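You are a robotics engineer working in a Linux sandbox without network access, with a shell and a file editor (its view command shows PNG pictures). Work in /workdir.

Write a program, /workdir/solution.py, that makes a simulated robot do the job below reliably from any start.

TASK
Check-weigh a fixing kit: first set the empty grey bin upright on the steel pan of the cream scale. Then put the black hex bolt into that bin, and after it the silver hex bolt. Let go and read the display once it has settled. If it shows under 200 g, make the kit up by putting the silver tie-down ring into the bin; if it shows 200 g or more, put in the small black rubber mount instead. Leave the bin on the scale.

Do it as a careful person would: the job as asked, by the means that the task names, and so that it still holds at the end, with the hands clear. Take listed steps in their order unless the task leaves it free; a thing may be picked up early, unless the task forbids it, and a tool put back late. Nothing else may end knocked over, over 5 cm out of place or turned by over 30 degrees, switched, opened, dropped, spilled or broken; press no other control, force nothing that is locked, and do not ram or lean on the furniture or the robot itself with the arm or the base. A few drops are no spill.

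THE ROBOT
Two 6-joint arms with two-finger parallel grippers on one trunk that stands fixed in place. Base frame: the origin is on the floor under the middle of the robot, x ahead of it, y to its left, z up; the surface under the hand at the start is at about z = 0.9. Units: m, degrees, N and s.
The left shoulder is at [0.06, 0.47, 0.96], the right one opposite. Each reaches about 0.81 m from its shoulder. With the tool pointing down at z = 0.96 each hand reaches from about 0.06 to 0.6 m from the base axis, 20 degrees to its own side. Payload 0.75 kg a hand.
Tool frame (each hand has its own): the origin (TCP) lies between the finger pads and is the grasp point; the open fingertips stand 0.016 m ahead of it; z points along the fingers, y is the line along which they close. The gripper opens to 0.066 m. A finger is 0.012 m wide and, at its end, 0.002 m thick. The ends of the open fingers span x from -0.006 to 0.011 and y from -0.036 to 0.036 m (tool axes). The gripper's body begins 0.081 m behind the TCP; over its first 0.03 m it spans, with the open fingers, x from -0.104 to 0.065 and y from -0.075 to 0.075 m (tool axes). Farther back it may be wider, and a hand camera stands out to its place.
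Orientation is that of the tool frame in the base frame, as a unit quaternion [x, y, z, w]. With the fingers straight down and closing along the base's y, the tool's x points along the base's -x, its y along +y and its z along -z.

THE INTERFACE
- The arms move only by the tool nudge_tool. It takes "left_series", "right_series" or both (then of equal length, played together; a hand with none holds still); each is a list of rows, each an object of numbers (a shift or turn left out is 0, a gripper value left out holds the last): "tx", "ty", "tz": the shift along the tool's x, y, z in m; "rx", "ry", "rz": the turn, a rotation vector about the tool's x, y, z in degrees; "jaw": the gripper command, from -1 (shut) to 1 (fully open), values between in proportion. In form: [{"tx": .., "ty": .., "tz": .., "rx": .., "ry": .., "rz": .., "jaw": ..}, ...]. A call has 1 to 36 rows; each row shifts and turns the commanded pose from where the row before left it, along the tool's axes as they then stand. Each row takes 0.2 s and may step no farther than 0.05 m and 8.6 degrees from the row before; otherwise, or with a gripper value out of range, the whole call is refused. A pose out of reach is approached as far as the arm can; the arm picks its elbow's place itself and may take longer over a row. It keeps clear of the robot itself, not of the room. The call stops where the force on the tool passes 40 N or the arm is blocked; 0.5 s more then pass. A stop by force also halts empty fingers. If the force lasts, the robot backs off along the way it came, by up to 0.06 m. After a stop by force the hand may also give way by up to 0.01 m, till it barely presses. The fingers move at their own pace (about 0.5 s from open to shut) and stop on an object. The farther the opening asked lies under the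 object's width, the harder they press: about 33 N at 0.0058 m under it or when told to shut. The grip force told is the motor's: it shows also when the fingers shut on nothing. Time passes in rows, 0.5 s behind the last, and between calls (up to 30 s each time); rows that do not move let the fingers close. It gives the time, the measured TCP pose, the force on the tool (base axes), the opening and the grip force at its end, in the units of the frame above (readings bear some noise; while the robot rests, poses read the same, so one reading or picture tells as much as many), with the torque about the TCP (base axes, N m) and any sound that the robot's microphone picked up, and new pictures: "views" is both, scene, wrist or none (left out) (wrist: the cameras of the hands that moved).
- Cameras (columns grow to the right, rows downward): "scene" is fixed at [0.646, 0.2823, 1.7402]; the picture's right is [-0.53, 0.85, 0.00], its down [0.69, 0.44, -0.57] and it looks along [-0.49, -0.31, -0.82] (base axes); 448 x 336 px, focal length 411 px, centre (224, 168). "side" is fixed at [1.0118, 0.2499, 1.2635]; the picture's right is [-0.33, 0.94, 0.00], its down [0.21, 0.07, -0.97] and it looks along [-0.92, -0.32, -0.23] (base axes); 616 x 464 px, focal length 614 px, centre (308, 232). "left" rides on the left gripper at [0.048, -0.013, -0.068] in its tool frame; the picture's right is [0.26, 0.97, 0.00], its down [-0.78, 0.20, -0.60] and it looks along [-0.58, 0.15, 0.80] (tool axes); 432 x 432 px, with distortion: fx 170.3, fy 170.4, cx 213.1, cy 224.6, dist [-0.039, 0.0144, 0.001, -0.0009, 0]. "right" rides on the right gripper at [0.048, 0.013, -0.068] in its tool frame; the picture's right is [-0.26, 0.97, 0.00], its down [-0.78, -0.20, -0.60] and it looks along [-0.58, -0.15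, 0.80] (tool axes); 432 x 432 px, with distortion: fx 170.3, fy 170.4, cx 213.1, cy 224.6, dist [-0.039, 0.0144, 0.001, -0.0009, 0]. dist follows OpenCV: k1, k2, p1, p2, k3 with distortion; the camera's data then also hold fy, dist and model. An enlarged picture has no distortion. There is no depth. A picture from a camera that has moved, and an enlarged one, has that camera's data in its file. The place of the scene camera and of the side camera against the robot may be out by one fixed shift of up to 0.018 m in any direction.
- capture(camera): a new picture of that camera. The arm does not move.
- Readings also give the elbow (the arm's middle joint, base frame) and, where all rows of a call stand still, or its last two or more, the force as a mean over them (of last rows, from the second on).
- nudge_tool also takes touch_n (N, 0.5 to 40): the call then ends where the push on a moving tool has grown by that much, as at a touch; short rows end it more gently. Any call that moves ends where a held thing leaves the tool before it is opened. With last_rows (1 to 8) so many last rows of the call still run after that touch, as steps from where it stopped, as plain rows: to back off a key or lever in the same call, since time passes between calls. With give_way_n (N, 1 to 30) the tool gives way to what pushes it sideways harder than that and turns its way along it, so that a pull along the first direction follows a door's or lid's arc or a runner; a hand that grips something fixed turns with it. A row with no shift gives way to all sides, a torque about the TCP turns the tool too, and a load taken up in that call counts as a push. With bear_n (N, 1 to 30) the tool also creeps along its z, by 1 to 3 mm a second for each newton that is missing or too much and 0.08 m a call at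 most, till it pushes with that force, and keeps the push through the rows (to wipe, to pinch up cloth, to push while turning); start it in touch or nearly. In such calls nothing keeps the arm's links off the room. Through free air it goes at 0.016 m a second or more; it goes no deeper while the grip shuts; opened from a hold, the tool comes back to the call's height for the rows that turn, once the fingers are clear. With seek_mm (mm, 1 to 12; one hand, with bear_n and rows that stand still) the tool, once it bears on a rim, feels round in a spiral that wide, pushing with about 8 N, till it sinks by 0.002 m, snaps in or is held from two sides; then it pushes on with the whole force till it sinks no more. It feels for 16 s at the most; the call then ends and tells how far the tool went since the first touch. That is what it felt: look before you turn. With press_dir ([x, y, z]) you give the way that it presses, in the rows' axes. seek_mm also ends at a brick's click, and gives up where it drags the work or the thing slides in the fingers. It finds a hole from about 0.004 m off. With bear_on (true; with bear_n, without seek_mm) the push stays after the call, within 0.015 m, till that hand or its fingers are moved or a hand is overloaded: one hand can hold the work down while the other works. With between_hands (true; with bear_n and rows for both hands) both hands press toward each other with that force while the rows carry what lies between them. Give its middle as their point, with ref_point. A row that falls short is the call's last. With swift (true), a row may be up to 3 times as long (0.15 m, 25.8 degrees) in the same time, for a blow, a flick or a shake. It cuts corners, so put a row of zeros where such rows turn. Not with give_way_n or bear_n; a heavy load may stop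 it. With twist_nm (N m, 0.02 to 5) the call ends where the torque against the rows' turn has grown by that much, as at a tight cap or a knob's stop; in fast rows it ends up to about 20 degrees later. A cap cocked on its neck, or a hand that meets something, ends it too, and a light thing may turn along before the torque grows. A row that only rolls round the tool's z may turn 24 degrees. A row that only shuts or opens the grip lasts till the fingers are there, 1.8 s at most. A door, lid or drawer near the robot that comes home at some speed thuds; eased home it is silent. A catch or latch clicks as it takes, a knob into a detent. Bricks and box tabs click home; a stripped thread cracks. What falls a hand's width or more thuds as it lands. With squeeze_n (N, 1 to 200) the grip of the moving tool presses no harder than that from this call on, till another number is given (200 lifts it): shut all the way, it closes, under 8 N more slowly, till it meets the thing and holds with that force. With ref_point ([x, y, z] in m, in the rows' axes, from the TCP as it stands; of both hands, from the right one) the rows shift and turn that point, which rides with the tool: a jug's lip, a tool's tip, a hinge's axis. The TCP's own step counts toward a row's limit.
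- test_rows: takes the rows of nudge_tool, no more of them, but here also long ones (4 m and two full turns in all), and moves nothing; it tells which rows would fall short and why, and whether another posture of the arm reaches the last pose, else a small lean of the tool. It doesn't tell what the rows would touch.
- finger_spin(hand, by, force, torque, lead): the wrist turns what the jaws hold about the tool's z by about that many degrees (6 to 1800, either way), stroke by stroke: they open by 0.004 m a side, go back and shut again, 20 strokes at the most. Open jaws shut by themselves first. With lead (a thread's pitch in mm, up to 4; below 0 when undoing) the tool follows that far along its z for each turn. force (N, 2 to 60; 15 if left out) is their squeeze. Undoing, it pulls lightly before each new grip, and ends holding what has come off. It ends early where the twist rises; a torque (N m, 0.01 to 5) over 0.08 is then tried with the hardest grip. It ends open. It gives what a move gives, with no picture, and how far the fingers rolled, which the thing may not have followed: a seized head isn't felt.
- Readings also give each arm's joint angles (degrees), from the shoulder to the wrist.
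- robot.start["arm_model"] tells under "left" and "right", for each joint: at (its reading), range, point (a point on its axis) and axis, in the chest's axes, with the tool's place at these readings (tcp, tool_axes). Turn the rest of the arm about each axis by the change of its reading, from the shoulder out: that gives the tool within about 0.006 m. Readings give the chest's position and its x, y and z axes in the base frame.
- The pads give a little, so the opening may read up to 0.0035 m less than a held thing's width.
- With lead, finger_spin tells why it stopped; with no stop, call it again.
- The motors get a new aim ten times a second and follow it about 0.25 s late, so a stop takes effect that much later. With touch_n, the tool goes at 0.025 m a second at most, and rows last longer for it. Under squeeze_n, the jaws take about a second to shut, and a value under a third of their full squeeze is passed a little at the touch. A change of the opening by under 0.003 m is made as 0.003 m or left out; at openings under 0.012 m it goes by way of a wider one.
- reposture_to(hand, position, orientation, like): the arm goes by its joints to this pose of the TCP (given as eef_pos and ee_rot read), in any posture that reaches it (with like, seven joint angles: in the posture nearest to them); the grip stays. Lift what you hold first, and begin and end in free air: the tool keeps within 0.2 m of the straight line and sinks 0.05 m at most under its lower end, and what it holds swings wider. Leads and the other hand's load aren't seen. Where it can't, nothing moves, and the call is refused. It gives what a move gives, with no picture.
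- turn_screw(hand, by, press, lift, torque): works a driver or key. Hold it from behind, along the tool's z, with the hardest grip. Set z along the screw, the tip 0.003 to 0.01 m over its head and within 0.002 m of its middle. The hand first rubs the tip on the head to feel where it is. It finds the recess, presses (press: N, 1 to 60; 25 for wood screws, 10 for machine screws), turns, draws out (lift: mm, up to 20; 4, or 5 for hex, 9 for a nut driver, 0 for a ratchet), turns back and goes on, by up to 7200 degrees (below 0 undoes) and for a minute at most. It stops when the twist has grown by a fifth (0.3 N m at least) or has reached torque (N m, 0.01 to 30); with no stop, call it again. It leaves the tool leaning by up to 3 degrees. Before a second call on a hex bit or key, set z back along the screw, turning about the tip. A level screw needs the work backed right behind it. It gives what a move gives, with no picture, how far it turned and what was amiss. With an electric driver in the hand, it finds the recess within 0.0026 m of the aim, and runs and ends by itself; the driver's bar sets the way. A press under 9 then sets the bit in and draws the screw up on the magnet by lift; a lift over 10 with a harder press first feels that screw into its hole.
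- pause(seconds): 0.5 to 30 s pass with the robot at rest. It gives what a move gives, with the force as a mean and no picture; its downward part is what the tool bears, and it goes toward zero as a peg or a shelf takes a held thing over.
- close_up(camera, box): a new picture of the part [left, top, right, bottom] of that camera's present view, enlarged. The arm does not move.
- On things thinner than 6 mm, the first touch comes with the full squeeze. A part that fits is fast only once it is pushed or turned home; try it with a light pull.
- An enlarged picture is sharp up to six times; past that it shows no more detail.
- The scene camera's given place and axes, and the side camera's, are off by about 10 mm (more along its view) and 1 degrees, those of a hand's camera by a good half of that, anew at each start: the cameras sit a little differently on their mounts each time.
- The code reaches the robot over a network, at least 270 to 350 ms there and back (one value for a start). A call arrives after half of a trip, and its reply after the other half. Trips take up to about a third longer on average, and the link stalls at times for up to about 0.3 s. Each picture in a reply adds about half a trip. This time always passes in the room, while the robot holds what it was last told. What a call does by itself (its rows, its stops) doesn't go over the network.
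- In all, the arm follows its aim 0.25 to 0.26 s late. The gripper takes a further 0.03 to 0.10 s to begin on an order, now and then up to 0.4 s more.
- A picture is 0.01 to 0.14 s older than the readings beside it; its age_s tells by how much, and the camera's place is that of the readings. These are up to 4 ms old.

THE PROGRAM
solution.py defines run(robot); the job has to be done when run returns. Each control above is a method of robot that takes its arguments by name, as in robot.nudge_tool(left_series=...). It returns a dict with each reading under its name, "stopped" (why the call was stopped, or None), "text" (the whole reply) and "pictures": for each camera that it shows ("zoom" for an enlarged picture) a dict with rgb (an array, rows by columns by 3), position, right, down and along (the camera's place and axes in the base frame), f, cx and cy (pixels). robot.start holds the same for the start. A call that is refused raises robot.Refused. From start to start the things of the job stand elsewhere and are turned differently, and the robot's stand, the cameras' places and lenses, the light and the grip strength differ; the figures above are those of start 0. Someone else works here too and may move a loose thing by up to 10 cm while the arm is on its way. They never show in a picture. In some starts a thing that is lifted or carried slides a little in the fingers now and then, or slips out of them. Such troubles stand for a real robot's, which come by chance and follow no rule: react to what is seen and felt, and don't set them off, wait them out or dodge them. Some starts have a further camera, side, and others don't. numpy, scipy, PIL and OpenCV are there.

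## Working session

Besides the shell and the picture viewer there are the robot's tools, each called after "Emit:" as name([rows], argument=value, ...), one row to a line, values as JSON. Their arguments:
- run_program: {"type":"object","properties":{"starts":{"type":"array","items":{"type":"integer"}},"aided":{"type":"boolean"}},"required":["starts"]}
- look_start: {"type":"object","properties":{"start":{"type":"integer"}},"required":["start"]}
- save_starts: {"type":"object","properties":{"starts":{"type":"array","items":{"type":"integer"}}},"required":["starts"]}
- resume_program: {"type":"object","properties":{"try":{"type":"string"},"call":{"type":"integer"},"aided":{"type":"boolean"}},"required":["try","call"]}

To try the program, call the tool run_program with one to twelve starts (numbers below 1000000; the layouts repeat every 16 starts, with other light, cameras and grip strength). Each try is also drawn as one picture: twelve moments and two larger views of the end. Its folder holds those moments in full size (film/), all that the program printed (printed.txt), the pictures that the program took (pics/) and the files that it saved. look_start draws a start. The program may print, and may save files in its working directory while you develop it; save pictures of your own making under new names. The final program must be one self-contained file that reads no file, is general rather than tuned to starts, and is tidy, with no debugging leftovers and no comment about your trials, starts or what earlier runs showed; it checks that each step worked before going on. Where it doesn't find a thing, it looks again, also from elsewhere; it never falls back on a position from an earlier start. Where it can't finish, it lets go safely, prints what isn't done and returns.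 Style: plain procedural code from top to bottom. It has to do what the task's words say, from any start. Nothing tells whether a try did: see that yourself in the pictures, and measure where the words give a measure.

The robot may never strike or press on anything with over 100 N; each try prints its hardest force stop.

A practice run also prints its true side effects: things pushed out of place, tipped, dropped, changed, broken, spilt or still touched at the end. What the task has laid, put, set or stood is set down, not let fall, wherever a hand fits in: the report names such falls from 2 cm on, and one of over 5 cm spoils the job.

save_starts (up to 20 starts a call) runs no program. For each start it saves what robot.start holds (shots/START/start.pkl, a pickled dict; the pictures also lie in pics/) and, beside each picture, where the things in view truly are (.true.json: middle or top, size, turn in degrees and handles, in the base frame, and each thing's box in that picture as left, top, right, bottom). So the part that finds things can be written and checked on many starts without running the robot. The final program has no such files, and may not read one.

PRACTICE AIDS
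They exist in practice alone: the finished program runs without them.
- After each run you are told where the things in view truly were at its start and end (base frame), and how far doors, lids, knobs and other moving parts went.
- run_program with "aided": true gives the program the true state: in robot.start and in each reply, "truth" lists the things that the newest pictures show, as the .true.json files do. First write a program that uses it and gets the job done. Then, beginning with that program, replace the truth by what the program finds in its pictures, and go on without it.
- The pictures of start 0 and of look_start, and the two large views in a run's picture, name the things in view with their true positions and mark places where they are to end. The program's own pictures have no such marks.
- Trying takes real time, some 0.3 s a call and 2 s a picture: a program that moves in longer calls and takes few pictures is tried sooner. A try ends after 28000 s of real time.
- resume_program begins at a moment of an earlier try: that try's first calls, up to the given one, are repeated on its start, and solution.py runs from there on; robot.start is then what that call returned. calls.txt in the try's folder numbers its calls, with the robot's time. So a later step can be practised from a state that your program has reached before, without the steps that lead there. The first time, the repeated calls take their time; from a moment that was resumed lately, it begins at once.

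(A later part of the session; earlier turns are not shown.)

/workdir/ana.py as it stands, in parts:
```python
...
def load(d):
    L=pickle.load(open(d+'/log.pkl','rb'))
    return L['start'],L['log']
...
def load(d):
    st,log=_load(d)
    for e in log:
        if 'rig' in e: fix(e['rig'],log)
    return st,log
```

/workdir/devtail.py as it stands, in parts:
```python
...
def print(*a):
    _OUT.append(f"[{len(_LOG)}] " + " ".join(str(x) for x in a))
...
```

Emit:
run_program(starts=[112,113,114,115,216,217,218,219,220,221,222,223], aided=false)

```text
start 112: the program ran to its end; ended at 297 s after 184 calls; force stops 0; side effects: none; picture: runs/021_start112/film.png
truly, at the start (base frame, m): parts bin middle [0.33, 0.235, 0.925], turned -30.0 degrees; parts scale pan top [0.415, 0.0, 0.941], turned -90.0 degrees; hex bolt middle [0.443, -0.22, 0.907], turned 10.0 degrees; hex bolt middle [0.395, -0.295, 0.907], turned 66.0 degrees; tie-down ring middle [0.303, -0.209, 0.907], turned 132.0 degrees; rubber mount middle [0.288, -0.332, 0.92], turned -130.0 degrees; scale tare button middle [0.317, -0.055, 0.935], slid to -0.0 (shut 0.0, open 0.002); parts scale middle [0.39, 0.0, 0.92], turned -90.0 degrees; test battery middle [0.54, 0.1, 0.927], turned -93.0 degrees; insulating tape middle [0.52, 0.19, 0.909], turned -90.0 degrees; wire connector middle [0.52, -0.02, 0.908], turned -60.0 degrees; first pronged nut middle [0.55, -0.17, 0.925], slid to 0.0 (shut 0.0, open 0.008); mounting block middle [0.55, -0.17, 0.909], turned -87.0 degrees; wire connector middle [0.55, -0.06, 0.908], turned -100.0 degrees; second pronged nut middle [0.55, -0.27, 0.925], slid to 0.0 (shut 0.0, open 0.008); test battery middle [0.615, 0.1, 0.927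], turned -91.0 degrees
truly, at the end (base frame, m): parts bin middle [0.412, -0.007, 0.966], turned 0.0 degrees; parts scale pan top [0.415, 0.0, 0.941], turned -90.0 degrees; hex bolt middle [0.406, -0.028, 0.952], turned 85.0 degrees; hex bolt middle [0.397, 0.023, 0.952], turned 28.0 degrees; tie-down ring middle [0.416, -0.008, 0.959], turned 112.0 degrees; rubber mount middle [0.288, -0.332, 0.92], turned -130.0 degrees; scale tare button middle [0.317, -0.055, 0.935], slid to -0.0 (shut 0.0, open 0.002); third pronged nut middle [0.55, -0.37, 0.925], slid to 0.0 (shut 0.0, open 0.008); mounting block middle [0.55, -0.37, 0.909], turned -95.0 degrees; second pronged nut middle [0.55, -0.27, 0.925], slid to 0.0 (shut 0.0, open 0.008); puck light middle [0.53, -0.5, 0.908], turned -90.0 degrees; insulating tape middle [0.52, 0.19, 0.909], turned -90.0 degrees; strip fuse middle [0.52, 0.47, 0.906], turned -93.0 degrees; mounting block middle [0.55, -0.27, 0.909], turned -92.0 degrees; test probe middle [0.565, 0.345, 0.905], turned 180.0 degrees; parts scale middle [0.39, 0.0, 0.92], turned -90.0 degrees
truly, parts that move: scale tare button slides from 0 (shut) to 2 (open) mm: -0 at the start, -0 to -0 on the way, -0 at the end; first pronged nut slides from 0 (shut) to 8 (open) mm: 0 at the start, 0 to 0 on the way, 0 at the end; second pronged nut slides from 0 (shut) to 8 (open) mm: 0 at the start, 0 to 0 on the way, 0 at the end; third pronged nut slides from 0 (shut) to 8 (open) mm: 0 at the start, 0 to 0 on the way, 0 at the end
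With both bolts the display shows 155 g, so the tie-down ring goes in.
The kit is made up and weighs 215 g.

start 113: the program ran to its end; ended at 272 s after 163 calls; force stops 0; side effects: none; picture: runs/021_start113/film.png
truly, at the start (base frame, m): parts bin middle [0.39, 0.194, 0.925], turned -36.0 degrees; parts scale pan top [0.415, 0.0, 0.941], turned -90.0 degrees; hex bolt middle [0.37, -0.237, 0.907], turned -163.0 degrees; hex bolt middle [0.467, -0.285, 0.907], turned 43.0 degrees; tie-down ring middle [0.363, -0.155, 0.907], turned -37.0 degrees; rubber mount middle [0.347, -0.334, 0.92], turned 12.0 degrees; scale tare button middle [0.317, -0.055, 0.935], slid to -0.0 (shut 0.0, open 0.002); parts scale middle [0.39, 0.0, 0.92], turned -90.0 degrees; test battery middle [0.54, 0.1, 0.927], turned -93.0 degrees; insulating tape middle [0.52, 0.19, 0.909], turned -90.0 degrees; first pronged nut middle [0.55, -0.17, 0.925], slid to 0.0 (shut 0.0, open 0.008); wire connector middle [0.52, -0.02, 0.908], turned -60.0 degrees; second pronged nut middle [0.55, -0.27, 0.925], slid to 0.0 (shut 0.0, open 0.008); mounting block middle [0.55, -0.17, 0.909], turned -87.0 degrees; mounting block middle [0.55, -0.27, 0.909], turned -92.0 degrees; wire connector middle [0.55, -0.06, 0.908], turned -100.0 degrees
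truly, at the end (base frame, m): parts bin middle [0.413, -0.007, 0.966], turned 0.0 degrees; parts scale pan top [0.415, 0.0, 0.941], turned -90.0 degrees; hex bolt middle [0.437, -0.041, 0.952], turned -111.0 degrees; hex bolt middle [0.413, -0.03, 0.952], turned 77.0 degrees; tie-down ring middle [0.424, 0.018, 0.952], turned -72.0 degrees; rubber mount middle [0.347, -0.334, 0.92], turned 12.0 degrees; third pronged nut middle [0.55, -0.37, 0.925], slid to 0.0 (shut 0.0, open 0.008); scale tare button middle [0.317, -0.055, 0.935], slid to -0.0 (shut 0.0, open 0.002); mounting block middle [0.55, -0.37, 0.909], turned -95.0 degrees; second pronged nut middle [0.55, -0.27, 0.925], slid to 0.0 (shut 0.0, open 0.008); puck light middle [0.53, -0.5, 0.908], turned -90.0 degrees; strip fuse middle [0.52, 0.47, 0.906], turned -93.0 degrees; insulating tape middle [0.52, 0.19, 0.909], turned -90.0 degrees; mounting block middle [0.55, -0.27, 0.909], turned -92.0 degrees; test probe middle [0.565, 0.345, 0.905], turned 180.0 degrees; test probe middle [0.565, 0.275, 0.905], turned -180.0 degrees
truly, parts that move: scale tare button slides from 0 (shut) to 2 (open) mm: -0 at the start, -0 to -0 on the way, -0 at the end; first pronged nut slides from 0 (shut) to 8 (open) mm: 0 at the start, 0 to 0 on the way, 0 at the end; second pronged nut slides from 0 (shut) to 8 (open) mm: 0 at the start, 0 to 0 on the way, 0 at the end; third pronged nut slides from 0 (shut) to 8 (open) mm: 0 at the start, 0 to 0 on the way, 0 at the end; relays drawer slides from 0 (shut) to 368 (open) mm: 0 at the start, 0 to 0 on the way, 0 at the end
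With both bolts the display shows 155 g, so the tie-down ring goes in.
The kit is made up and weighs 215 g.

start 114: the program ran to its end; ended at 304 s after 184 calls; force stops 0; side effects: none; picture: runs/021_start114/film.png
truly, at the start (base frame, m): parts bin middle [0.419, 0.357, 0.925], turned -35.0 degrees; parts scale pan top [0.465, 0.05, 0.941], turned -90.0 degrees; hex bolt middle [0.477, -0.101, 0.907], turned -111.0 degrees; hex bolt middle [0.493, -0.256, 0.907], turned 150.0 degrees; tie-down ring middle [0.389, -0.12, 0.907], turned 145.0 degrees; rubber mount middle [0.41, -0.192, 0.92], turned -97.0 degrees; scale tare button middle [0.367, -0.005, 0.935], slid to -0.0 (shut 0.0, open 0.002); parts scale middle [0.44, 0.05, 0.92], turned -90.0 degrees; insulating tape middle [0.57, 0.24, 0.909], turned -90.0 degrees; test battery middle [0.59, 0.15, 0.927], turned -93.0 degrees; wire connector middle [0.57, 0.03, 0.908], turned -60.0 degrees; first pronged nut middle [0.6, -0.12, 0.925], slid to 0.0 (shut 0.0, open 0.008); mounting block middle [0.6, -0.12, 0.909], turned -87.0 degrees; wire connector middle [0.6, -0.01, 0.908], turned -100.0 degrees; second pronged nut middle [0.6, -0.22, 0.925], slid to 0.0 (shut 0.0, open 0.008); mounting block middle [0.6, -0.22, 0.909], turned -92.0 degrees
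truly, at the end (base frame, m): parts bin middle [0.467, 0.038, 0.966], turned 2.0 degrees; parts scale pan top [0.465, 0.05, 0.941], turned -90.0 degrees; hex bolt middle [0.487, 0.074, 0.952], turned -128.0 degrees; hex bolt middle [0.485, 0.034, 0.952], turned -96.0 degrees; tie-down ring middle [0.461, 0.055, 0.959], turned 96.0 degrees; rubber mount middle [0.41, -0.192, 0.92], turned -97.0 degrees; scale tare button middle [0.367, -0.005, 0.935], slid to -0.0 (shut 0.0, open 0.002); parts scale middle [0.44, 0.05, 0.92], turned -90.0 degrees; insulating tape middle [0.57, 0.24, 0.909], turned -90.0 degrees
truly, parts that move: scale tare button slides from 0 (shut) to 2 (open) mm: -0 at the start, -0 to -0 on the way, -0 at the end; first pronged nut slides from 0 (shut) to 8 (open) mm: 0 at the start, 0 to 0 on the way, 0 at the end; second pronged nut slides from 0 (shut) to 8 (open) mm: 0 at the start, 0 to 0 on the way, 0 at the end; third pronged nut slides from 0 (shut) to 8 (open) mm: 0 at the start, 0 to 0 on the way, 0 at the end
With both bolts the display shows 155 g, so the tie-down ring goes in.
The kit is made up and weighs 215 g.

start 115: the program ran to its end; ended at 311 s after 184 calls; force stops 0; side effects: none; picture: runs/021_start115/film.png
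truly, at the start (base frame, m): parts bin middle [0.363, 0.296, 0.925], turned -125.0 degrees; parts scale pan top [0.465, 0.0, 0.941], turned -90.0 degrees; hex bolt middle [0.536, -0.3, 0.907], turned -44.0 degrees; hex bolt middle [0.432, -0.204, 0.907], turned 33.0 degrees; tie-down ring middle [0.311, -0.199, 0.907], turned 131.0 degrees; rubber mount middle [0.376, -0.343, 0.92], turned -132.0 degrees; scale tare button middle [0.367, -0.055, 0.935], slid to -0.0 (shut 0.0, open 0.002); parts scale middle [0.44, 0.0, 0.92], turned -90.0 degrees; first pronged nut middle [0.6, -0.17, 0.925], slid to 0.0 (shut 0.0, open 0.008); mounting block middle [0.6, -0.17, 0.909], turned -87.0 degrees; second pronged nut middle [0.6, -0.27, 0.925], slid to 0.0 (shut 0.0, open 0.008); wire connector middle [0.57, -0.02, 0.908], turned -60.0 degrees; mounting block middle [0.6, -0.27, 0.909], turned -92.0 degrees; wire connector middle [0.6, -0.06, 0.908], turned -100.0 degrees; test battery middle [0.59, 0.1, 0.927], turned -93.0 degrees; insulating tape middle [0.57, 0.19, 0.909], turned -90.0 degrees
truly, at the end (base frame, m): parts bin middle [0.461, -0.009, 0.966], turned 180.0 degrees; parts scale pan top [0.465, 0.0, 0.941], turned -90.0 degrees; hex bolt middle [0.487, -0.037, 0.952], turned 75.0 degrees; hex bolt middle [0.453, -0.021, 0.952], turned 82.0 degrees; tie-down ring middle [0.468, -0.002, 0.958], turned 121.0 degrees; rubber mount middle [0.376, -0.343, 0.92], turned -132.0 degrees; scale tare button middle [0.367, -0.055, 0.935], slid to -0.0 (shut 0.0, open 0.002); strip fuse middle [0.57, 0.47, 0.906], turned -93.0 degrees; third pronged nut middle [0.6, -0.37, 0.925], slid to 0.0 (shut 0.0, open 0.008); second pronged nut middle [0.6, -0.27,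 0.925], slid to 0.0 (shut 0.0, open 0.008); mounting block middle [0.6, -0.37, 0.909], turned -95.0 degrees
truly, parts that move: scale tare button slides from 0 (shut) to 2 (open) mm: -0 at the start, -0 to -0 on the way, -0 at the end; first pronged nut slides from 0 (shut) to 8 (open) mm: 0 at the start, 0 to 0 on the way, 0 at the end; second pronged nut slides from 0 (shut) to 8 (open) mm: 0 at the start, 0 to 0 on the way, 0 at the end; third pronged nut slides from 0 (shut) to 8 (open) mm: 0 at the start, 0 to 0 on the way, 0 at the end; relays drawer slides from 0 (shut) to 368 (open) mm: 0 at the start, 0 to 0 on the way, 0 at the end
With both bolts the display shows 155 g, so the tie-down ring goes in.
The kit is made up and weighs 215 g.

start 216: the program ran to its end; ended at 298 s after 178 calls; force stops 0; side effects: none; picture: runs/021_start216/film.png
truly, at the start (base frame, m): parts bin middle [0.427, 0.315, 0.925], turned 90.0 degrees; parts scale pan top [0.465, 0.05, 0.941], turned -90.0 degrees; hex bolt middle [0.534, -0.154, 0.907], turned 25.0 degrees; hex bolt middle [0.44, -0.269, 0.907], turned 32.0 degrees; tie-down ring middle [0.309, -0.122, 0.907], turned 170.0 degrees; rubber mount middle [0.433, -0.186, 0.92], turned 4.0 degrees; scale tare button middle [0.367, -0.005, 0.935], slid to -0.0 (shut 0.0, open 0.002); parts scale middle [0.44, 0.05, 0.92], turned -90.0 degrees; wire connector middle [0.57, 0.03, 0.908], turned -60.0 degrees; first pronged nut middle [0.6, -0.12, 0.925], slid to 0.0 (shut 0.0, open 0.008); test battery middle [0.59, 0.15, 0.927], turned -93.0 degrees; mounting block middle [0.6, -0.12, 0.909], turned -87.0 degrees; wire connector middle [0.6, -0.01, 0.908], turned -100.0 degrees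; insulating tape middle [0.57, 0.24, 0.909], turned -90.0 degrees; second pronged nut middle [0.6, -0.22, 0.925], slid to 0.0 (shut 0.0, open 0.008); mounting block middle [0.6, -0.22, 0.909], turned -92.0 degrees
truly, at the end (base frame, m): parts bin middle [0.461, 0.032, 0.966], turned 1.0 degrees; parts scale pan top [0.465, 0.05, 0.941], turned -90.0 degrees; hex bolt middle [0.484, -0.002, 0.951], turned 66.0 degrees; hex bolt middle [0.483, 0.032, 0.952], turned 61.0 degrees; tie-down ring middle [0.467, 0.05, 0.957], turned 100.0 degrees; rubber mount middle [0.433, -0.186, 0.92], turned 4.0 degrees; parts scale middle [0.44, 0.05, 0.92], turned -90.0 degrees; scale tare button middle [0.367, -0.005, 0.935], slid to -0.0 (shut 0.0, open 0.002); insulating tape middle [0.57, 0.24, 0.909], turned -90.0 degrees; puck light middle [0.58, -0.45, 0.908], turned -90.0 degrees; third pronged nut middle [0.6, -0.32, 0.925], slid to 0.0 (shut 0.0, open 0.008); mounting block middle [0.6, -0.32, 0.909], turned -95.0 degrees
truly, parts that move: scale tare button slides from 0 (shut) to 2 (open) mm: -0 at the start, -0 to -0 on the way, -0 at the end; first pronged nut slides from 0 (shut) to 8 (open) mm: 0 at the start, 0 to 0 on the way, 0 at the end; second pronged nut slides from 0 (shut) to 8 (open) mm: 0 at the start, 0 to 0 on the way, 0 at the end; third pronged nut slides from 0 (shut) to 8 (open) mm: 0 at the start, 0 to 0 on the way, 0 at the end
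With both bolts the display shows 155 g, so the tie-down ring goes in.
The kit is made up and weighs 215 g.

start 217: the program ran to its end; ended at 326 s after 189 calls; force stops 0; side effects: none; picture: runs/021_start217/film.png
truly, at the start (base frame, m): parts bin middle [0.316, 0.308, 0.925], turned 97.0 degrees; parts scale pan top [0.415, 0.0, 0.941], turned -90.0 degrees; hex bolt middle [0.396, -0.154, 0.907], turned -142.0 degrees; hex bolt middle [0.39, -0.343, 0.907], turned -70.0 degrees; tie-down ring middle [0.281, -0.19, 0.907], turned -19.0 degrees; rubber mount middle [0.278, -0.393, 0.92], turned 88.0 degrees; scale tare button middle [0.317, -0.055, 0.935], slid to -0.0 (shut 0.0, open 0.002); parts scale middle [0.39, 0.0, 0.92], turned -90.0 degrees; test battery middle [0.54, 0.1, 0.927], turned -93.0 degrees; insulating tape middle [0.52, 0.19, 0.909], turned -90.0 degrees; wire connector middle [0.52, -0.02, 0.908], turned -60.0 degrees; first pronged nut middle [0.55, -0.17, 0.925], slid to 0.0 (shut 0.0, open 0.008); wire connector middle [0.55, -0.06, 0.908], turned -100.0 degrees; mounting block middle [0.55, -0.17, 0.909], turned -87.0 degrees; test battery middle [0.615, 0.1, 0.927], turned -91.0 degrees; second pronged nut middle [0.55, -0.27, 0.925], slid to 0.0 (shut 0.0, open 0.008)
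truly, at the end (base frame, m): parts bin middle [0.408, -0.01, 0.966], turned -180.0 degrees; parts scale pan top [0.415, 0.0, 0.941], turned -90.0 degrees; hex bolt middle [0.427, -0.045, 0.951], turned -109.0 degrees; hex bolt middle [0.4, -0.027, 0.952], turned 84.0 degrees; tie-down ring middle [0.409, 0.014, 0.957], turned -43.0 degrees; rubber mount middle [0.278, -0.393, 0.92], turned 88.0 degrees; third pronged nut middle [0.55, -0.37, 0.925], slid to 0.0 (shut 0.0, open 0.008); mounting block middle [0.55, -0.37, 0.909], turned -95.0 degrees; second pronged nut middle [0.55, -0.27, 0.925], slid to 0.0 (shut 0.0, open 0.008); scale tare button middle [0.317, -0.055, 0.935], slid to -0.0 (shut 0.0, open 0.002); strip fuse middle [0.52, 0.47, 0.906], turned -93.0 degrees; mounting block middle [0.55, -0.27, 0.909], turned -92.0 degrees; puck light middle [0.53, -0.5, 0.908], turned -90.0 degrees; insulating tape middle [0.52, 0.19, 0.909], turned -90.0 degrees; test probe middle [0.565, 0.345, 0.905], turned 180.0 degrees; first pronged nut middle [0.55, -0.17, 0.925], slid to 0.0 (shut 0.0, open 0.008)
truly, parts that move: scale tare button slides from 0 (shut) to 2 (open) mm: -0 at the start, -0 to -0 on the way, -0 at the end; first pronged nut slides from 0 (shut) to 8 (open) mm: 0 at the start, 0 to 0 on the way, 0 at the end; second pronged nut slides from 0 (shut) to 8 (open) mm: 0 at the start, 0 to 0 on the way, 0 at the end; third pronged nut slides from 0 (shut) to 8 (open) mm: 0 at the start, 0 to 0 on the way, 0 at the end
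With both bolts the display shows 155 g, so the tie-down ring goes in.
The kit is made up and weighs 215 g.

start 218: the program ran to its end; ended at 269 s after 165 calls; force stops 0; side effects: none; picture: runs/021_start218/film.png
truly, at the start (base frame, m): parts bin middle [0.339, 0.215, 0.925], turned -69.0 degrees; parts scale pan top [0.415, 0.0, 0.941], turned -90.0 degrees; hex bolt middle [0.463, -0.283, 0.907], turned -93.0 degrees; hex bolt middle [0.401, -0.253, 0.907], turned 138.0 degrees; tie-down ring middle [0.315, -0.198, 0.907], turned 26.0 degrees; rubber mount middle [0.254, -0.237, 0.92], turned -89.0 degrees; scale tare button middle [0.317, -0.055, 0.935], slid to -0.0 (shut 0.0, open 0.002); parts scale middle [0.39, 0.0, 0.92], turned -90.0 degrees; test battery middle [0.54, 0.1, 0.927], turned -93.0 degrees; insulating tape middle [0.52, 0.19, 0.909], turned -90.0 degrees; wire connector middle [0.52, -0.02, 0.908], turned -60.0 degrees; first pronged nut middle [0.55, -0.17, 0.925], slid to 0.0 (shut 0.0, open 0.008); mounting block middle [0.55, -0.17, 0.909], turned -87.0 degrees; wire connector middle [0.55, -0.06, 0.908], turned -100.0 degrees; second pronged nut middle [0.55, -0.27, 0.925], slid to 0.0 (shut 0.0, open 0.008); test battery middle [0.615, 0.1, 0.927], turned -91.0 degrees
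truly, at the end (base frame, m): parts bin middle [0.407, -0.009, 0.966], turned -2.0 degrees; parts scale pan top [0.415, 0.0, 0.941], turned -90.0 degrees; hex bolt middle [0.43, -0.044, 0.952], turned -108.0 degrees; hex bolt middle [0.391, 0.028, 0.952], turned -156.0 degrees; tie-down ring middle [0.416, 0.005, 0.952], turned -71.0 degrees; rubber mount middle [0.254, -0.237, 0.92], turned -89.0 degrees; scale tare button middle [0.317, -0.055, 0.935], slid to -0.0 (shut 0.0, open 0.002); third pronged nut middle [0.55, -0.37, 0.925], slid to 0.0 (shut 0.0, open 0.008); strip fuse middle [0.52, 0.47, 0.906], turned -93.0 degrees; second pronged nut middle [0.55, -0.27, 0.925], slid to 0.0 (shut 0.0, open 0.008); mounting block middle [0.55, -0.37, 0.909], turned -95.0 degrees; mounting block middle [0.55, -0.27, 0.909], turned -92.0 degrees; puck light middle [0.53, -0.5, 0.908], turned -90.0 degrees; insulating tape middle [0.52, 0.19, 0.909], turned -90.0 degrees; first pronged nut middle [0.55, -0.17, 0.925], slid to 0.0 (shut 0.0, open 0.008); strip fuse middle [0.56, 0.47, 0.906], turned -93.0 degrees
truly, parts that move: scale tare button slides from 0 (shut) to 2 (open) mm: -0 at the start, -0 to -0 on the way, -0 at the end; first pronged nut slides from 0 (shut) to 8 (open) mm: 0 at the start, 0 to 0 on the way, 0 at the end; second pronged nut slides from 0 (shut) to 8 (open) mm: 0 at the start, 0 to 0 on the way, 0 at the end; third pronged nut slides from 0 (shut) to 8 (open) mm: 0 at the start, 0 to 0 on the way, 0 at the end
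With both bolts the display shows 155 g, so the tie-down ring goes in.
The kit is made up and weighs 215 g.

start 219: the program ran to its end; ended at 273 s after 164 calls; force stops 0; side effects: none; picture: runs/021_start219/film.png
truly, at the start (base frame, m): parts bin middle [0.357, 0.202, 0.925], turned 108.0 degrees; parts scale pan top [0.415, 0.0, 0.941], turned -90.0 degrees; hex bolt middle [0.39, -0.15, 0.907], turned -108.0 degrees; hex bolt middle [0.434, -0.148, 0.907], turned -86.0 degrees; tie-down ring middle [0.284, -0.176, 0.907], turned 127.0 degrees; rubber mount middle [0.26, -0.372, 0.92], turned -63.0 degrees; scale tare button middle [0.317, -0.055, 0.935], slid to -0.0 (shut 0.0, open 0.002); parts scale middle [0.39, 0.0, 0.92], turned -90.0 degrees; test battery middle [0.54, 0.1, 0.927], turned -93.0 degrees; wire connector middle [0.52, -0.02, 0.908], turned -60.0 degrees; insulating tape middle [0.52, 0.19, 0.909], turned -90.0 degrees; first pronged nut middle [0.55, -0.17, 0.925], slid to 0.0 (shut 0.0, open 0.008); mounting block middle [0.55, -0.17, 0.909], turned -87.0 degrees; wire connector middle [0.55, -0.06, 0.908], turned -100.0 degrees; second pronged nut middle [0.55, -0.27, 0.925], slid to 0.0 (shut 0.0, open 0.008); mounting block middle [0.55, -0.27, 0.909], turned -92.0 degrees
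truly, at the end (base frame, m): parts bin middle [0.413, -0.007, 0.966], turned 180.0 degrees; parts scale pan top [0.415, 0.0, 0.941], turned -90.0 degrees; hex bolt middle [0.432, -0.042, 0.951], turned -110.0 degrees; hex bolt middle [0.425, 0.02, 0.952], turned -108.0 degrees; tie-down ring middle [0.387, -0.004, 0.952], turned 119.0 degrees; rubber mount middle [0.26, -0.372, 0.92], turned -63.0 degrees; scale tare button middle [0.317, -0.055, 0.935], slid to -0.0 (shut 0.0, open 0.002); third pronged nut middle [0.55, -0.37, 0.925], slid to 0.0 (shut 0.0, open 0.008); second pronged nut middle [0.55, -0.27, 0.925], slid to 0.0 (shut 0.0, open 0.008); mounting block middle [0.55, -0.37, 0.909], turned -95.0 degrees; strip fuse middle [0.52, 0.47, 0.906], turned -93.0 degrees; mounting block middle [0.55, -0.27, 0.909], turned -92.0 degrees; puck light middle [0.53, -0.5, 0.908], turned -90.0 degrees; insulating tape middle [0.52, 0.19, 0.909], turned -90.0 degrees; test probe middle [0.565, 0.345, 0.905], turned 180.0 degrees; first pronged nut middle [0.55, -0.17, 0.925], slid to 0.0 (shut 0.0, open 0.008)
truly, parts that move: scale tare button slides from 0 (shut) to 2 (open) mm: -0 at the start, -0 to -0 on the way, -0 at the end; first pronged nut slides from 0 (shut) to 8 (open) mm: 0 at the start, 0 to 0 on the way, 0 at the end; second pronged nut slides from 0 (shut) to 8 (open) mm: 0 at the start, 0 to 0 on the way, 0 at the end; third pronged nut slides from 0 (shut) to 8 (open) mm: 0 at the start, 0 to 0 on the way, 0 at the end; relays drawer slides from 0 (shut) to 368 (open) mm: 0 at the start, 0 to 0 on the way, 0 at the end
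With both bolts the display shows 155 g, so the tie-down ring goes in.
The kit is made up and weighs 215 g.

start 220: the program ran to its end; ended at 341 s after 209 calls; force stops 0; side effects: none; picture: runs/021_start220/film.png
truly, at the start (base frame, m): parts bin middle [0.396, 0.277, 0.925], turned 161.0 degrees; parts scale pan top [0.415, -0.05, 0.941], turned -90.0 degrees; hex bolt middle [0.387, -0.346, 0.907], turned 96.0 degrees; hex bolt middle [0.355, -0.423, 0.907], turned 22.0 degrees; tie-down ring middle [0.25, -0.243, 0.907], turned -150.0 degrees; rubber mount middle [0.288, -0.316, 0.92], turned 8.0 degrees; scale tare button middle [0.317, -0.105, 0.935], slid to -0.0 (shut 0.0, open 0.002); parts scale middle [0.39, -0.05, 0.92], turned -90.0 degrees; test battery middle [0.54, 0.05, 0.927], turned -93.0 degrees; insulating tape middle [0.52, 0.14, 0.909], turned -90.0 degrees; first pronged nut middle [0.55, -0.22, 0.925], slid to 0.0 (shut 0.0, open 0.008); mounting block middle [0.55, -0.22, 0.909], turned -87.0 degrees; wire connector middle [0.52, -0.07, 0.908], turned -60.0 degrees; second pronged nut middle [0.55, -0.32, 0.925], slid to 0.0 (shut 0.0, open 0.008); wire connector middle [0.55, -0.11, 0.908], turned -100.0 degrees; mounting block middle [0.55, -0.32, 0.909], turned -92.0 degrees
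truly, at the end (base frame, m): parts bin middle [0.411, -0.04, 0.966], turned -180.0 degrees; parts scale pan top [0.415, -0.05, 0.941], turned -90.0 degrees; hex bolt middle [0.405, -0.062, 0.951], turned 93.0 degrees; hex bolt middle [0.426, -0.029, 0.952], turned -120.0 degrees; tie-down ring middle [0.427, -0.031, 0.963], turned -54.0 degrees; rubber mount middle [0.288, -0.316, 0.92], turned 8.0 degrees; scale tare button middle [0.317, -0.105, 0.935], slid to -0.0 (shut 0.0, open 0.002); strip fuse middle [0.52, 0.42, 0.906], turned -93.0 degrees; second pronged nut middle [0.55, -0.32, 0.925], slid to 0.0 (shut 0.0, open 0.008); third pronged nut middle [0.55, -0.42, 0.925], slid to 0.0 (shut 0.0, open 0.008); mounting block middle [0.55, -0.32, 0.909], turned -92.0 degrees; parts scale middle [0.39, -0.05, 0.92], turned -90.0 degrees; mounting block middle [0.55, -0.42, 0.909], turned -95.0 degrees; first pronged nut middle [0.55, -0.22, 0.925], slid to 0.0 (shut 0.0, open 0.008); mounting block middle [0.55, -0.22, 0.909], turned -87.0 degrees; strip fuse middle [0.56, 0.42, 0.906], turned -93.0 degrees
truly, parts that move: scale tare button slides from 0 (shut) to 2 (open) mm: -0 at the start, -0 to -0 on the way, -0 at the end; first pronged nut slides from 0 (shut) to 8 (open) mm: 0 at the start, 0 to 0 on the way, 0 at the end; second pronged nut slides from 0 (shut) to 8 (open) mm: 0 at the start, 0 to 0 on the way, 0 at the end; third pronged nut slides from 0 (shut) to 8 (open) mm: 0 at the start, 0 to 0 on the way, 0 at the end
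The black bolt slipped out of the fingers while it was lifted.
The silver bolt slipped out of the fingers on its way to the bin.
With both bolts the display shows 155 g, so the tie-down ring goes in.
The kit is made up and weighs 215 g.

start 221: the program ran to its end; ended at 265 s after 162 calls; force stops 0; side effects: none; picture: runs/021_start221/film.png
truly, at the start (base frame, m): parts bin middle [0.392, 0.356, 0.925], turned 17.0 degrees; parts scale pan top [0.465, 0.05, 0.941], turned -90.0 degrees; hex bolt middle [0.427, -0.154, 0.907], turned -116.0 degrees; hex bolt middle [0.368, -0.258, 0.907], turned -7.0 degrees; tie-down ring middle [0.298, -0.086, 0.907], turned -171.0 degrees; rubber mount middle [0.501, -0.264, 0.92], turned 92.0 degrees; scale tare button middle [0.367, -0.005, 0.935], slid to -0.0 (shut 0.0, open 0.002); parts scale middle [0.44, 0.05, 0.92], turned -90.0 degrees; test battery middle [0.59, 0.15, 0.927], turned -93.0 degrees; insulating tape middle [0.57, 0.24, 0.909], turned -90.0 degrees; wire connector middle [0.57, 0.03, 0.908], turned -60.0 degrees; first pronged nut middle [0.6, -0.12, 0.925], slid to 0.0 (shut 0.0, open 0.008); mounting block middle [0.6, -0.12, 0.909], turned -87.0 degrees; wire connector middle [0.6, -0.01, 0.908], turned -100.0 degrees; second pronged nut middle [0.6, -0.22, 0.925], slid to 0.0 (shut 0.0, open 0.008); test battery middle [0.665, 0.15, 0.927], turned -91.0 degrees
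truly, at the end (base frame, m): parts bin middle [0.456, 0.034, 0.966], turned -1.0 degrees; parts scale pan top [0.465, 0.05, 0.941], turned -90.0 degrees; hex bolt middle [0.478, 0.049, 0.952], turned -117.0 degrees; hex bolt middle [0.458, 0.025, 0.952], turned 88.0 degrees; tie-down ring middle [0.443, 0.065, 0.952], turned 95.0 degrees; rubber mount middle [0.501, -0.264, 0.92], turned 92.0 degrees; scale tare button middle [0.367, -0.005, 0.935], slid to -0.0 (shut 0.0, open 0.002); third pronged nut middle [0.6, -0.32, 0.925], slid to 0.0 (shut 0.0, open 0.008); insulating tape middle [0.57, 0.24, 0.909], turned -90.0 degrees; puck light middle [0.58, -0.45, 0.908], turned -90.0 degrees; mounting block middle [0.6, -0.32, 0.909], turned -95.0 degrees; strip fuse middle [0.57, 0.52, 0.906], turned -93.0 degrees; second pronged nut middle [0.6, -0.22, 0.925], slid to 0.0 (shut 0.0, open 0.008); parts scale middle [0.44, 0.05, 0.92], turned -90.0 degrees
truly, parts that move: scale tare button slides from 0 (shut) to 2 (open) mm: -0 at the start, -0 to -0 on the way, -0 at the end; first pronged nut slides from 0 (shut) to 8 (open) mm: 0 at the start, 0 to 0 on the way, 0 at the end; second pronged nut slides from 0 (shut) to 8 (open) mm: 0 at the start, 0 to 0 on the way, 0 at the end; third pronged nut slides from 0 (shut) to 8 (open) mm: 0 at the start, 0 to 0 on the way, 0 at the end; pliers drawer slides from 0 (shut) to 368 (open) mm: 0 at the start, 0 to 0 on the way, 0 at the end
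With both bolts the display shows 155 g, so the tie-down ring goes in.
The kit is made up and weighs 215 g.

start 222: the program ran to its end; ended at 306 s after 184 calls; force stops 0; side effects: none; picture: runs/021_start222/film.png
truly, at the start (base frame, m): parts bin middle [0.395, 0.276, 0.925], turned 31.0 degrees; parts scale pan top [0.415, 0.0, 0.941], turned -90.0 degrees; hex bolt middle [0.311, -0.235, 0.907], turned -57.0 degrees; hex bolt middle [0.454, -0.349, 0.907], turned 1.0 degrees; tie-down ring middle [0.252, -0.134, 0.907], turned -4.0 degrees; rubber mount middle [0.367, -0.213, 0.92], turned 142.0 degrees; scale tare button middle [0.317, -0.055, 0.935], slid to -0.0 (shut 0.0, open 0.002); parts scale middle [0.39, 0.0, 0.92], turned -90.0 degrees; test battery middle [0.54, 0.1, 0.927], turned -93.0 degrees; insulating tape middle [0.52, 0.19, 0.909], turned -90.0 degrees; wire connector middle [0.52, -0.02, 0.908], turned -60.0 degrees; first pronged nut middle [0.55, -0.17, 0.925], slid to 0.0 (shut 0.0, open 0.008); mounting block middle [0.55, -0.17, 0.909], turned -87.0 degrees; wire connector middle [0.55, -0.06, 0.908], turned -100.0 degrees; second pronged nut middle [0.55, -0.27, 0.925], slid to 0.0 (shut 0.0, open 0.008); test battery middle [0.615, 0.1, 0.927], turned -91.0 degrees
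truly, at the end (base frame, m): parts bin middle [0.406, -0.015, 0.966], turned 0.0 degrees; parts scale pan top [0.415, 0.0, 0.941], turned -90.0 degrees; hex bolt middle [0.413, -0.035, 0.951], turned 95.0 degrees; hex bolt middle [0.393, 0.027, 0.952], turned 38.0 degrees; tie-down ring middle [0.421, -0.012, 0.958], turned -84.0 degrees; rubber mount middle [0.367, -0.213, 0.92], turned 142.0 degrees; scale tare button middle [0.317, -0.055, 0.935], slid to -0.0 (shut 0.0, open 0.002); third pronged nut middle [0.55, -0.37, 0.925], slid to 0.0 (shut 0.0, open 0.008); mounting block middle [0.55, -0.37, 0.909], turned -95.0 degrees; second pronged nut middle [0.55, -0.27, 0.925], slid to 0.0 (shut 0.0, open 0.008); strip fuse middle [0.52, 0.47, 0.906], turned -93.0 degrees; mounting block middle [0.55, -0.27, 0.909], turned -92.0 degrees; insulating tape middle [0.52, 0.19, 0.909], turned -90.0 degrees; test probe middle [0.565, 0.345, 0.905], turned 180.0 degrees; test probe middle [0.565, 0.275, 0.905], turned -180.0 degrees; strip fuse middle [0.56, 0.47, 0.906], turned -93.0 degrees
truly, parts that move: scale tare button slides from 0 (shut) to 2 (open) mm: -0 at the start, -0 to -0 on the way, -0 at the end; first pronged nut slides from 0 (shut) to 8 (open) mm: 0 at the start, 0 to 0 on the way, 0 at the end; second pronged nut slides from 0 (shut) to 8 (open) mm: 0 at the start, 0 to 0 on the way, 0 at the end; third pronged nut slides from 0 (shut) to 8 (open) mm: 0 at the start, 0 to 0 on the way, 0 at the end; relays drawer slides from 0 (shut) to 368 (open) mm: 0 at the start, 0 to 0 on the way, 0 at the end
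With both bolts the display shows 155 g, so the tie-down ring goes in.
The kit is made up and weighs 215 g.

start 223: the program ran to its end; ended at 316 s after 187 calls; force stops 0; side effects: none; picture: runs/021_start223/film.png
truly, at the start (base frame, m): parts bin middle [0.391, 0.353, 0.925], turned -22.0 degrees; parts scale pan top [0.465, 0.05, 0.941], turned -90.0 degrees; hex bolt middle [0.525, -0.232, 0.907], turned -55.0 degrees; hex bolt middle [0.352, -0.24, 0.907], turned -67.0 degrees; tie-down ring middle [0.293, -0.055, 0.907], turned 169.0 degrees; rubber mount middle [0.448, -0.281, 0.92], turned -60.0 degrees; scale tare button middle [0.367, -0.005, 0.935], slid to -0.0 (shut 0.0, open 0.002); parts scale middle [0.44, 0.05, 0.92], turned -90.0 degrees; test battery middle [0.59, 0.15, 0.927], turned -93.0 degrees; insulating tape middle [0.57, 0.24, 0.909], turned -90.0 degrees; wire connector middle [0.57, 0.03, 0.908], turned -60.0 degrees; first pronged nut middle [0.6, -0.12, 0.925], slid to 0.0 (shut 0.0, open 0.008); mounting block middle [0.6, -0.12, 0.909], turned -87.0 degrees; wire connector middle [0.6, -0.01, 0.908], turned -100.0 degrees; second pronged nut middle [0.6, -0.22, 0.925], slid to 0.0 (shut 0.0, open 0.008); test battery middle [0.665, 0.15, 0.927], turned -91.0 degrees
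truly, at the end (base frame, m): parts bin middle [0.46, 0.029, 0.966], turned -1.0 degrees; parts scale pan top [0.465, 0.05, 0.941], turned -90.0 degrees; hex bolt middle [0.472, 0.013, 0.95], turned 88.0 degrees; hex bolt middle [0.45, 0.037, 0.95], turned -88.0 degrees; tie-down ring middle [0.468, 0.049, 0.961], turned 104.0 degrees; rubber mount middle [0.448, -0.281, 0.92], turned -60.0 degrees; scale tare button middle [0.367, -0.005, 0.935], slid to -0.0 (shut 0.0, open 0.002); insulating tape middle [0.57, 0.24, 0.909], turned -90.0 degrees; parts scale middle [0.44, 0.05, 0.92], turned -90.0 degrees; third pronged nut middle [0.6, -0.32, 0.925], slid to 0.0 (shut 0.0, open 0.008)
truly, parts that move: scale tare button slides from 0 (shut) to 2 (open) mm: -0 at the start, -0 to -0 on the way, -0 at the end; first pronged nut slides from 0 (shut) to 8 (open) mm: 0 at the start, 0 to 0 on the way, 0 at the end; second pronged nut slides from 0 (shut) to 8 (open) mm: 0 at the start, 0 to 0 on the way, 0 at the end; third pronged nut slides from 0 (shut) to 8 (open) mm: 0 at the start, 0 to 0 on the way, 0 at the end; relays drawer slides from 0 (shut) to 368 (open) mm: 0 at the start, 0 to 0 on the way, 0 at the end
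The black bolt slipped out of the fingers while it was lifted.
With both bolts the display shows 155 g, so the tie-down ring goes in.
The kit is made up and weighs 215 g.
```

```bash
cd /workdir && cmp solution.py runs/021_start223/solution.py && echo "solution.py is the tried version" && grep -c "dbg" solution.py; python - <<'E'
import cv2, numpy as np, glob, json, os, re
rows=[]
for d in sorted(glob.glob('runs/021_start*')):
    files=sorted(glob.glob(d+'/pics/*.png'))
    cams=[os.path.basename(f)[4:-4] for f in files]
    # enlarged right-hand pictures, with how wide they look: the wide ones show the bin on the pan
    z=[]
    for i,f in enumerate(files):
        if cams[i]=='zoom' and cams[i-1]=='right':
            z.append((json.load(open(f[:-4]+'.json'))['f'],f))
    wide=[f for k,f in z if k<1.25*min(k for k,_ in z)]
    print(d[5:],len(wide))
    rows.append([(d[9:],f) for f in wide])
def tile(lab,f):
    im=cv2.resize(cv2.imread(f),(250,250),interpolation=cv2.INTER_AREA)
    cv2.putText(im,lab,(3,14),0,0.5,(0,255,255),1); return im
for part in (0,1):
    R=[]
    for r in rows[6*part:6*part+6]:
        t=[tile(*x) for x in r][:6]
        R.append(np.vstack(t+[np.zeros((250,250,3),np.uint8)]*(5-len(t)))[:1250])
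    cv2.imwrite(f'tmp/order{part}.png',np.hstack(R))
E
```

```text
solution.py is the tried version
0
021_start112 4
021_start113 4
021_start114 4
021_start115 4
021_start216 4
021_start217 5
021_start218 4
021_start219 4
021_start220 5
021_start221 4
021_start222 4
021_start223 4
```

View /workdir/tmp/order0.png

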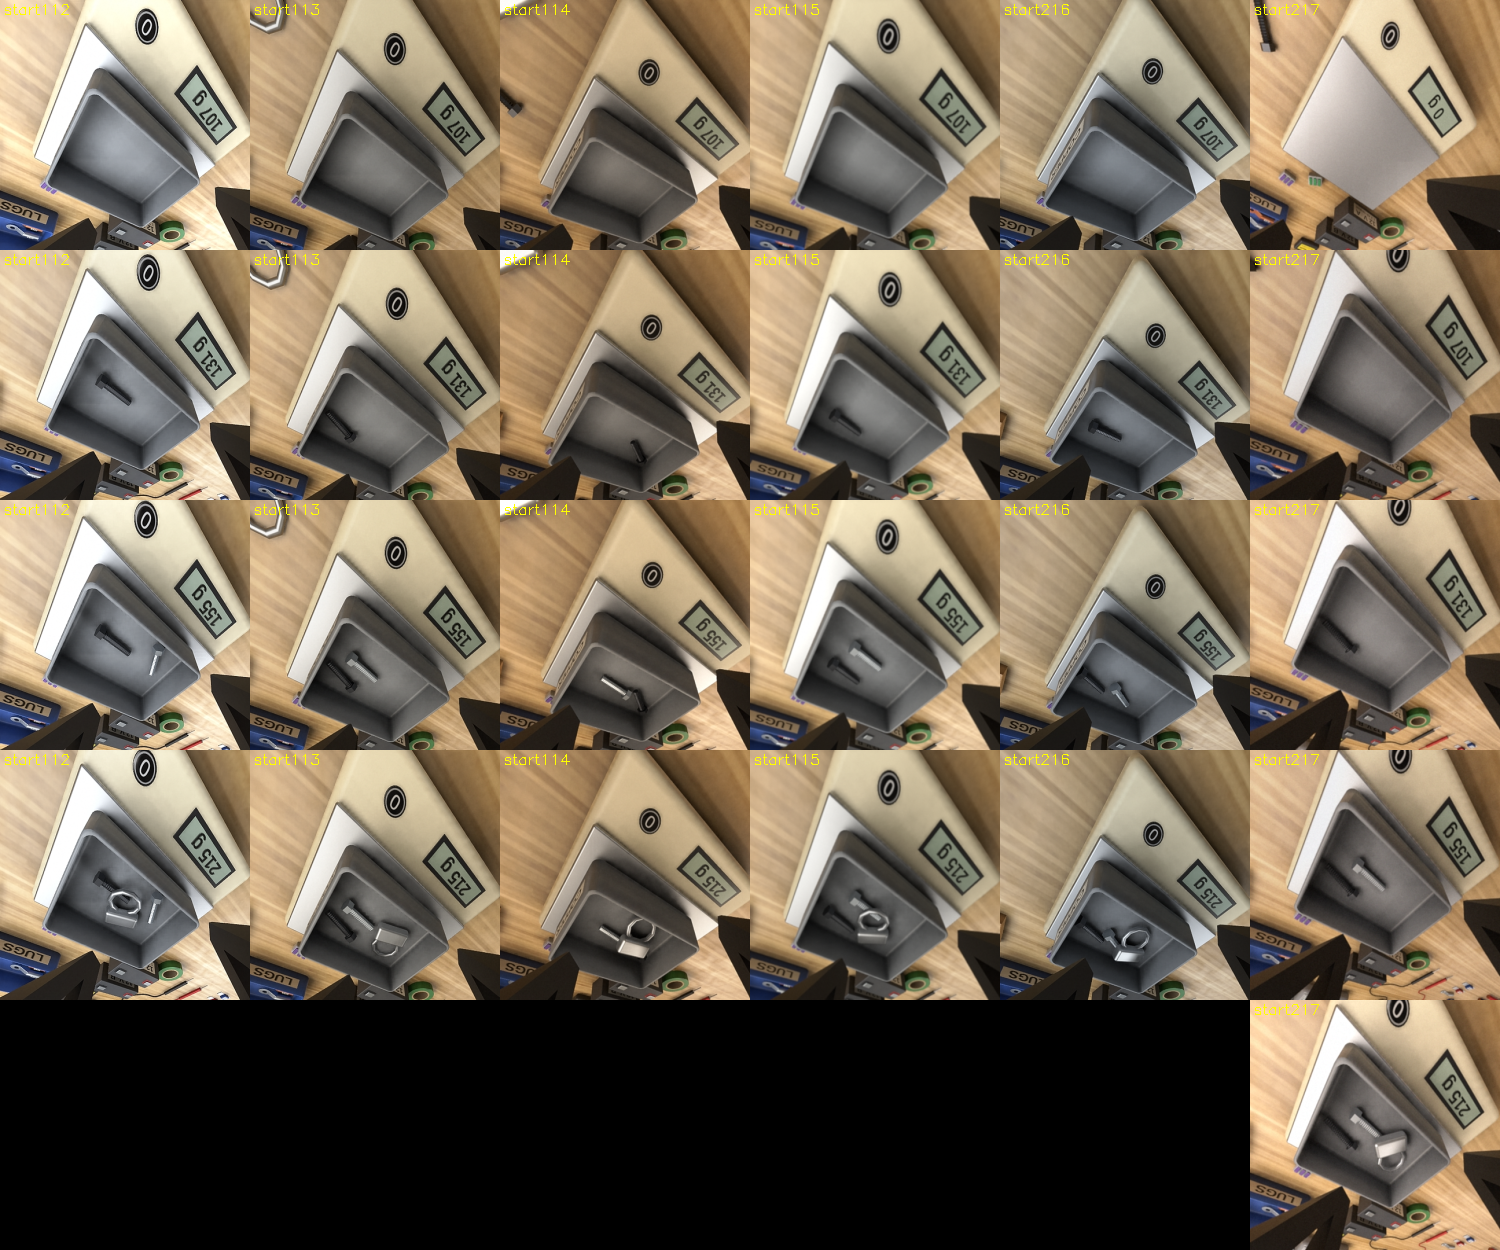

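View /workdir/tmp/order1.png

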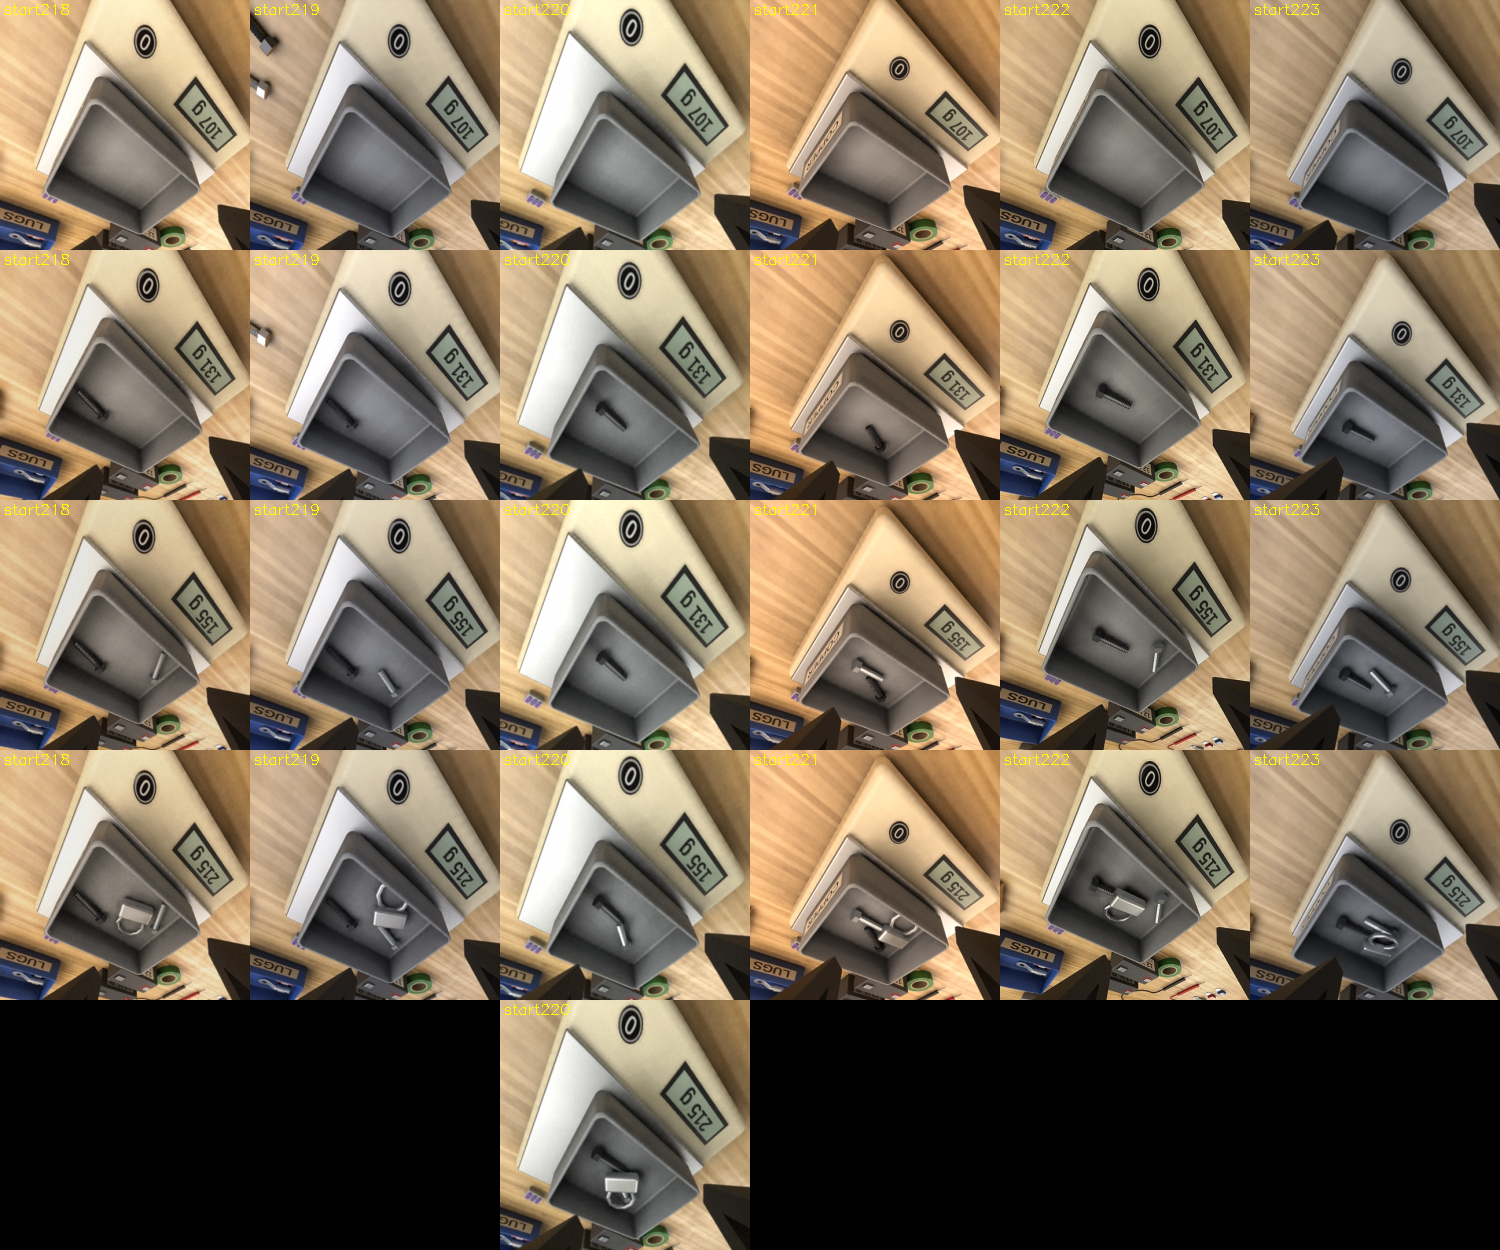

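```bash
cd /workdir && python - <<'E'
import cv2, numpy as np, glob, json, os
cols=[]
for d in sorted(glob.glob('runs/014_start*')):
    files=sorted(glob.glob(d+'/pics/*.png'))
    cams=[os.path.basename(f)[4:-4] for f in files]
    z=[(json.load(open(f[:-4]+'.json'))['f'],f) for i,f in enumerate(files) if cams[i]=='zoom' and cams[i-1]=='right']
    wide=[f for k,f in z if k<1.25*min(k for k,_ in z)]
    print(d[5:],len(wide),end='; ')
    t=[]
    for f in wide[-3:]:
        im=cv2.resize(cv2.imread(f),(230,230),interpolation=cv2.INTER_AREA)
        cv2.putText(im,d[9:],(3,14),0,0.5,(0,255,255),1); t.append(im)
    cols.append(np.vstack(t))
cv2.imwrite('tmp/order2.png',np.vstack([np.hstack(cols[:6]),np.hstack(cols[6:])]))
E
echo; echo "--- file access / leftovers:"; grep -n -i "open(\|pickle\|truth\|imread\|np.load\|trial\|start [0-9]\|debug" solution.py; echo "--- imports:"; grep -n "^import\|^from" solution.py; echo "--- diff to the earlier version:"; diff runs/014_start111/solution.py solution.py
```

```text
014_start100 4; 014_start101 4; 014_start102 4; 014_start103 4; 014_start104 4; 014_start105 4; 014_start106 4; 014_start107 4; 014_start108 4; 014_start109 4; 014_start110 4; 014_start111 4; 
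--- file access / leftovers:
--- imports:
6:from itertools import product
8:import cv2
9:import numpy as np
10:from scipy import ndimage
11:from scipy.optimize import least_squares
12:from scipy.spatial.transform import Rotation
--- diff to the earlier version:
906a907
>         print("The bin slipped out of the fingers.")
1027c1028,1032
<     if shift_by(rig, "right", 0.025 * UP - 0.02 * way, step=0.012) or not holds(rig, "right"):
---
>     stopped = shift_by(rig, "right", 0.025 * UP - 0.02 * way, step=0.012)
>     if not holds(rig, "right"):
>         print(f"The {name} slipped out of the fingers while it was lifted.")
>         return None
>     if stopped:
1090a1096
>         print(f"The {name} slipped out of the fingers on its way to the bin.")
1100,1101c1106,1107
<     if not stopped:
<         set_down(rig, "right", pose, 0.012, RELEASE)
---
>     if (stopped or not set_down(rig, "right", pose, 0.012, RELEASE)) and not holds(rig, "right"):
>         print(f"The {name} slipped out of the fingers while it was lowered into the bin.")
```

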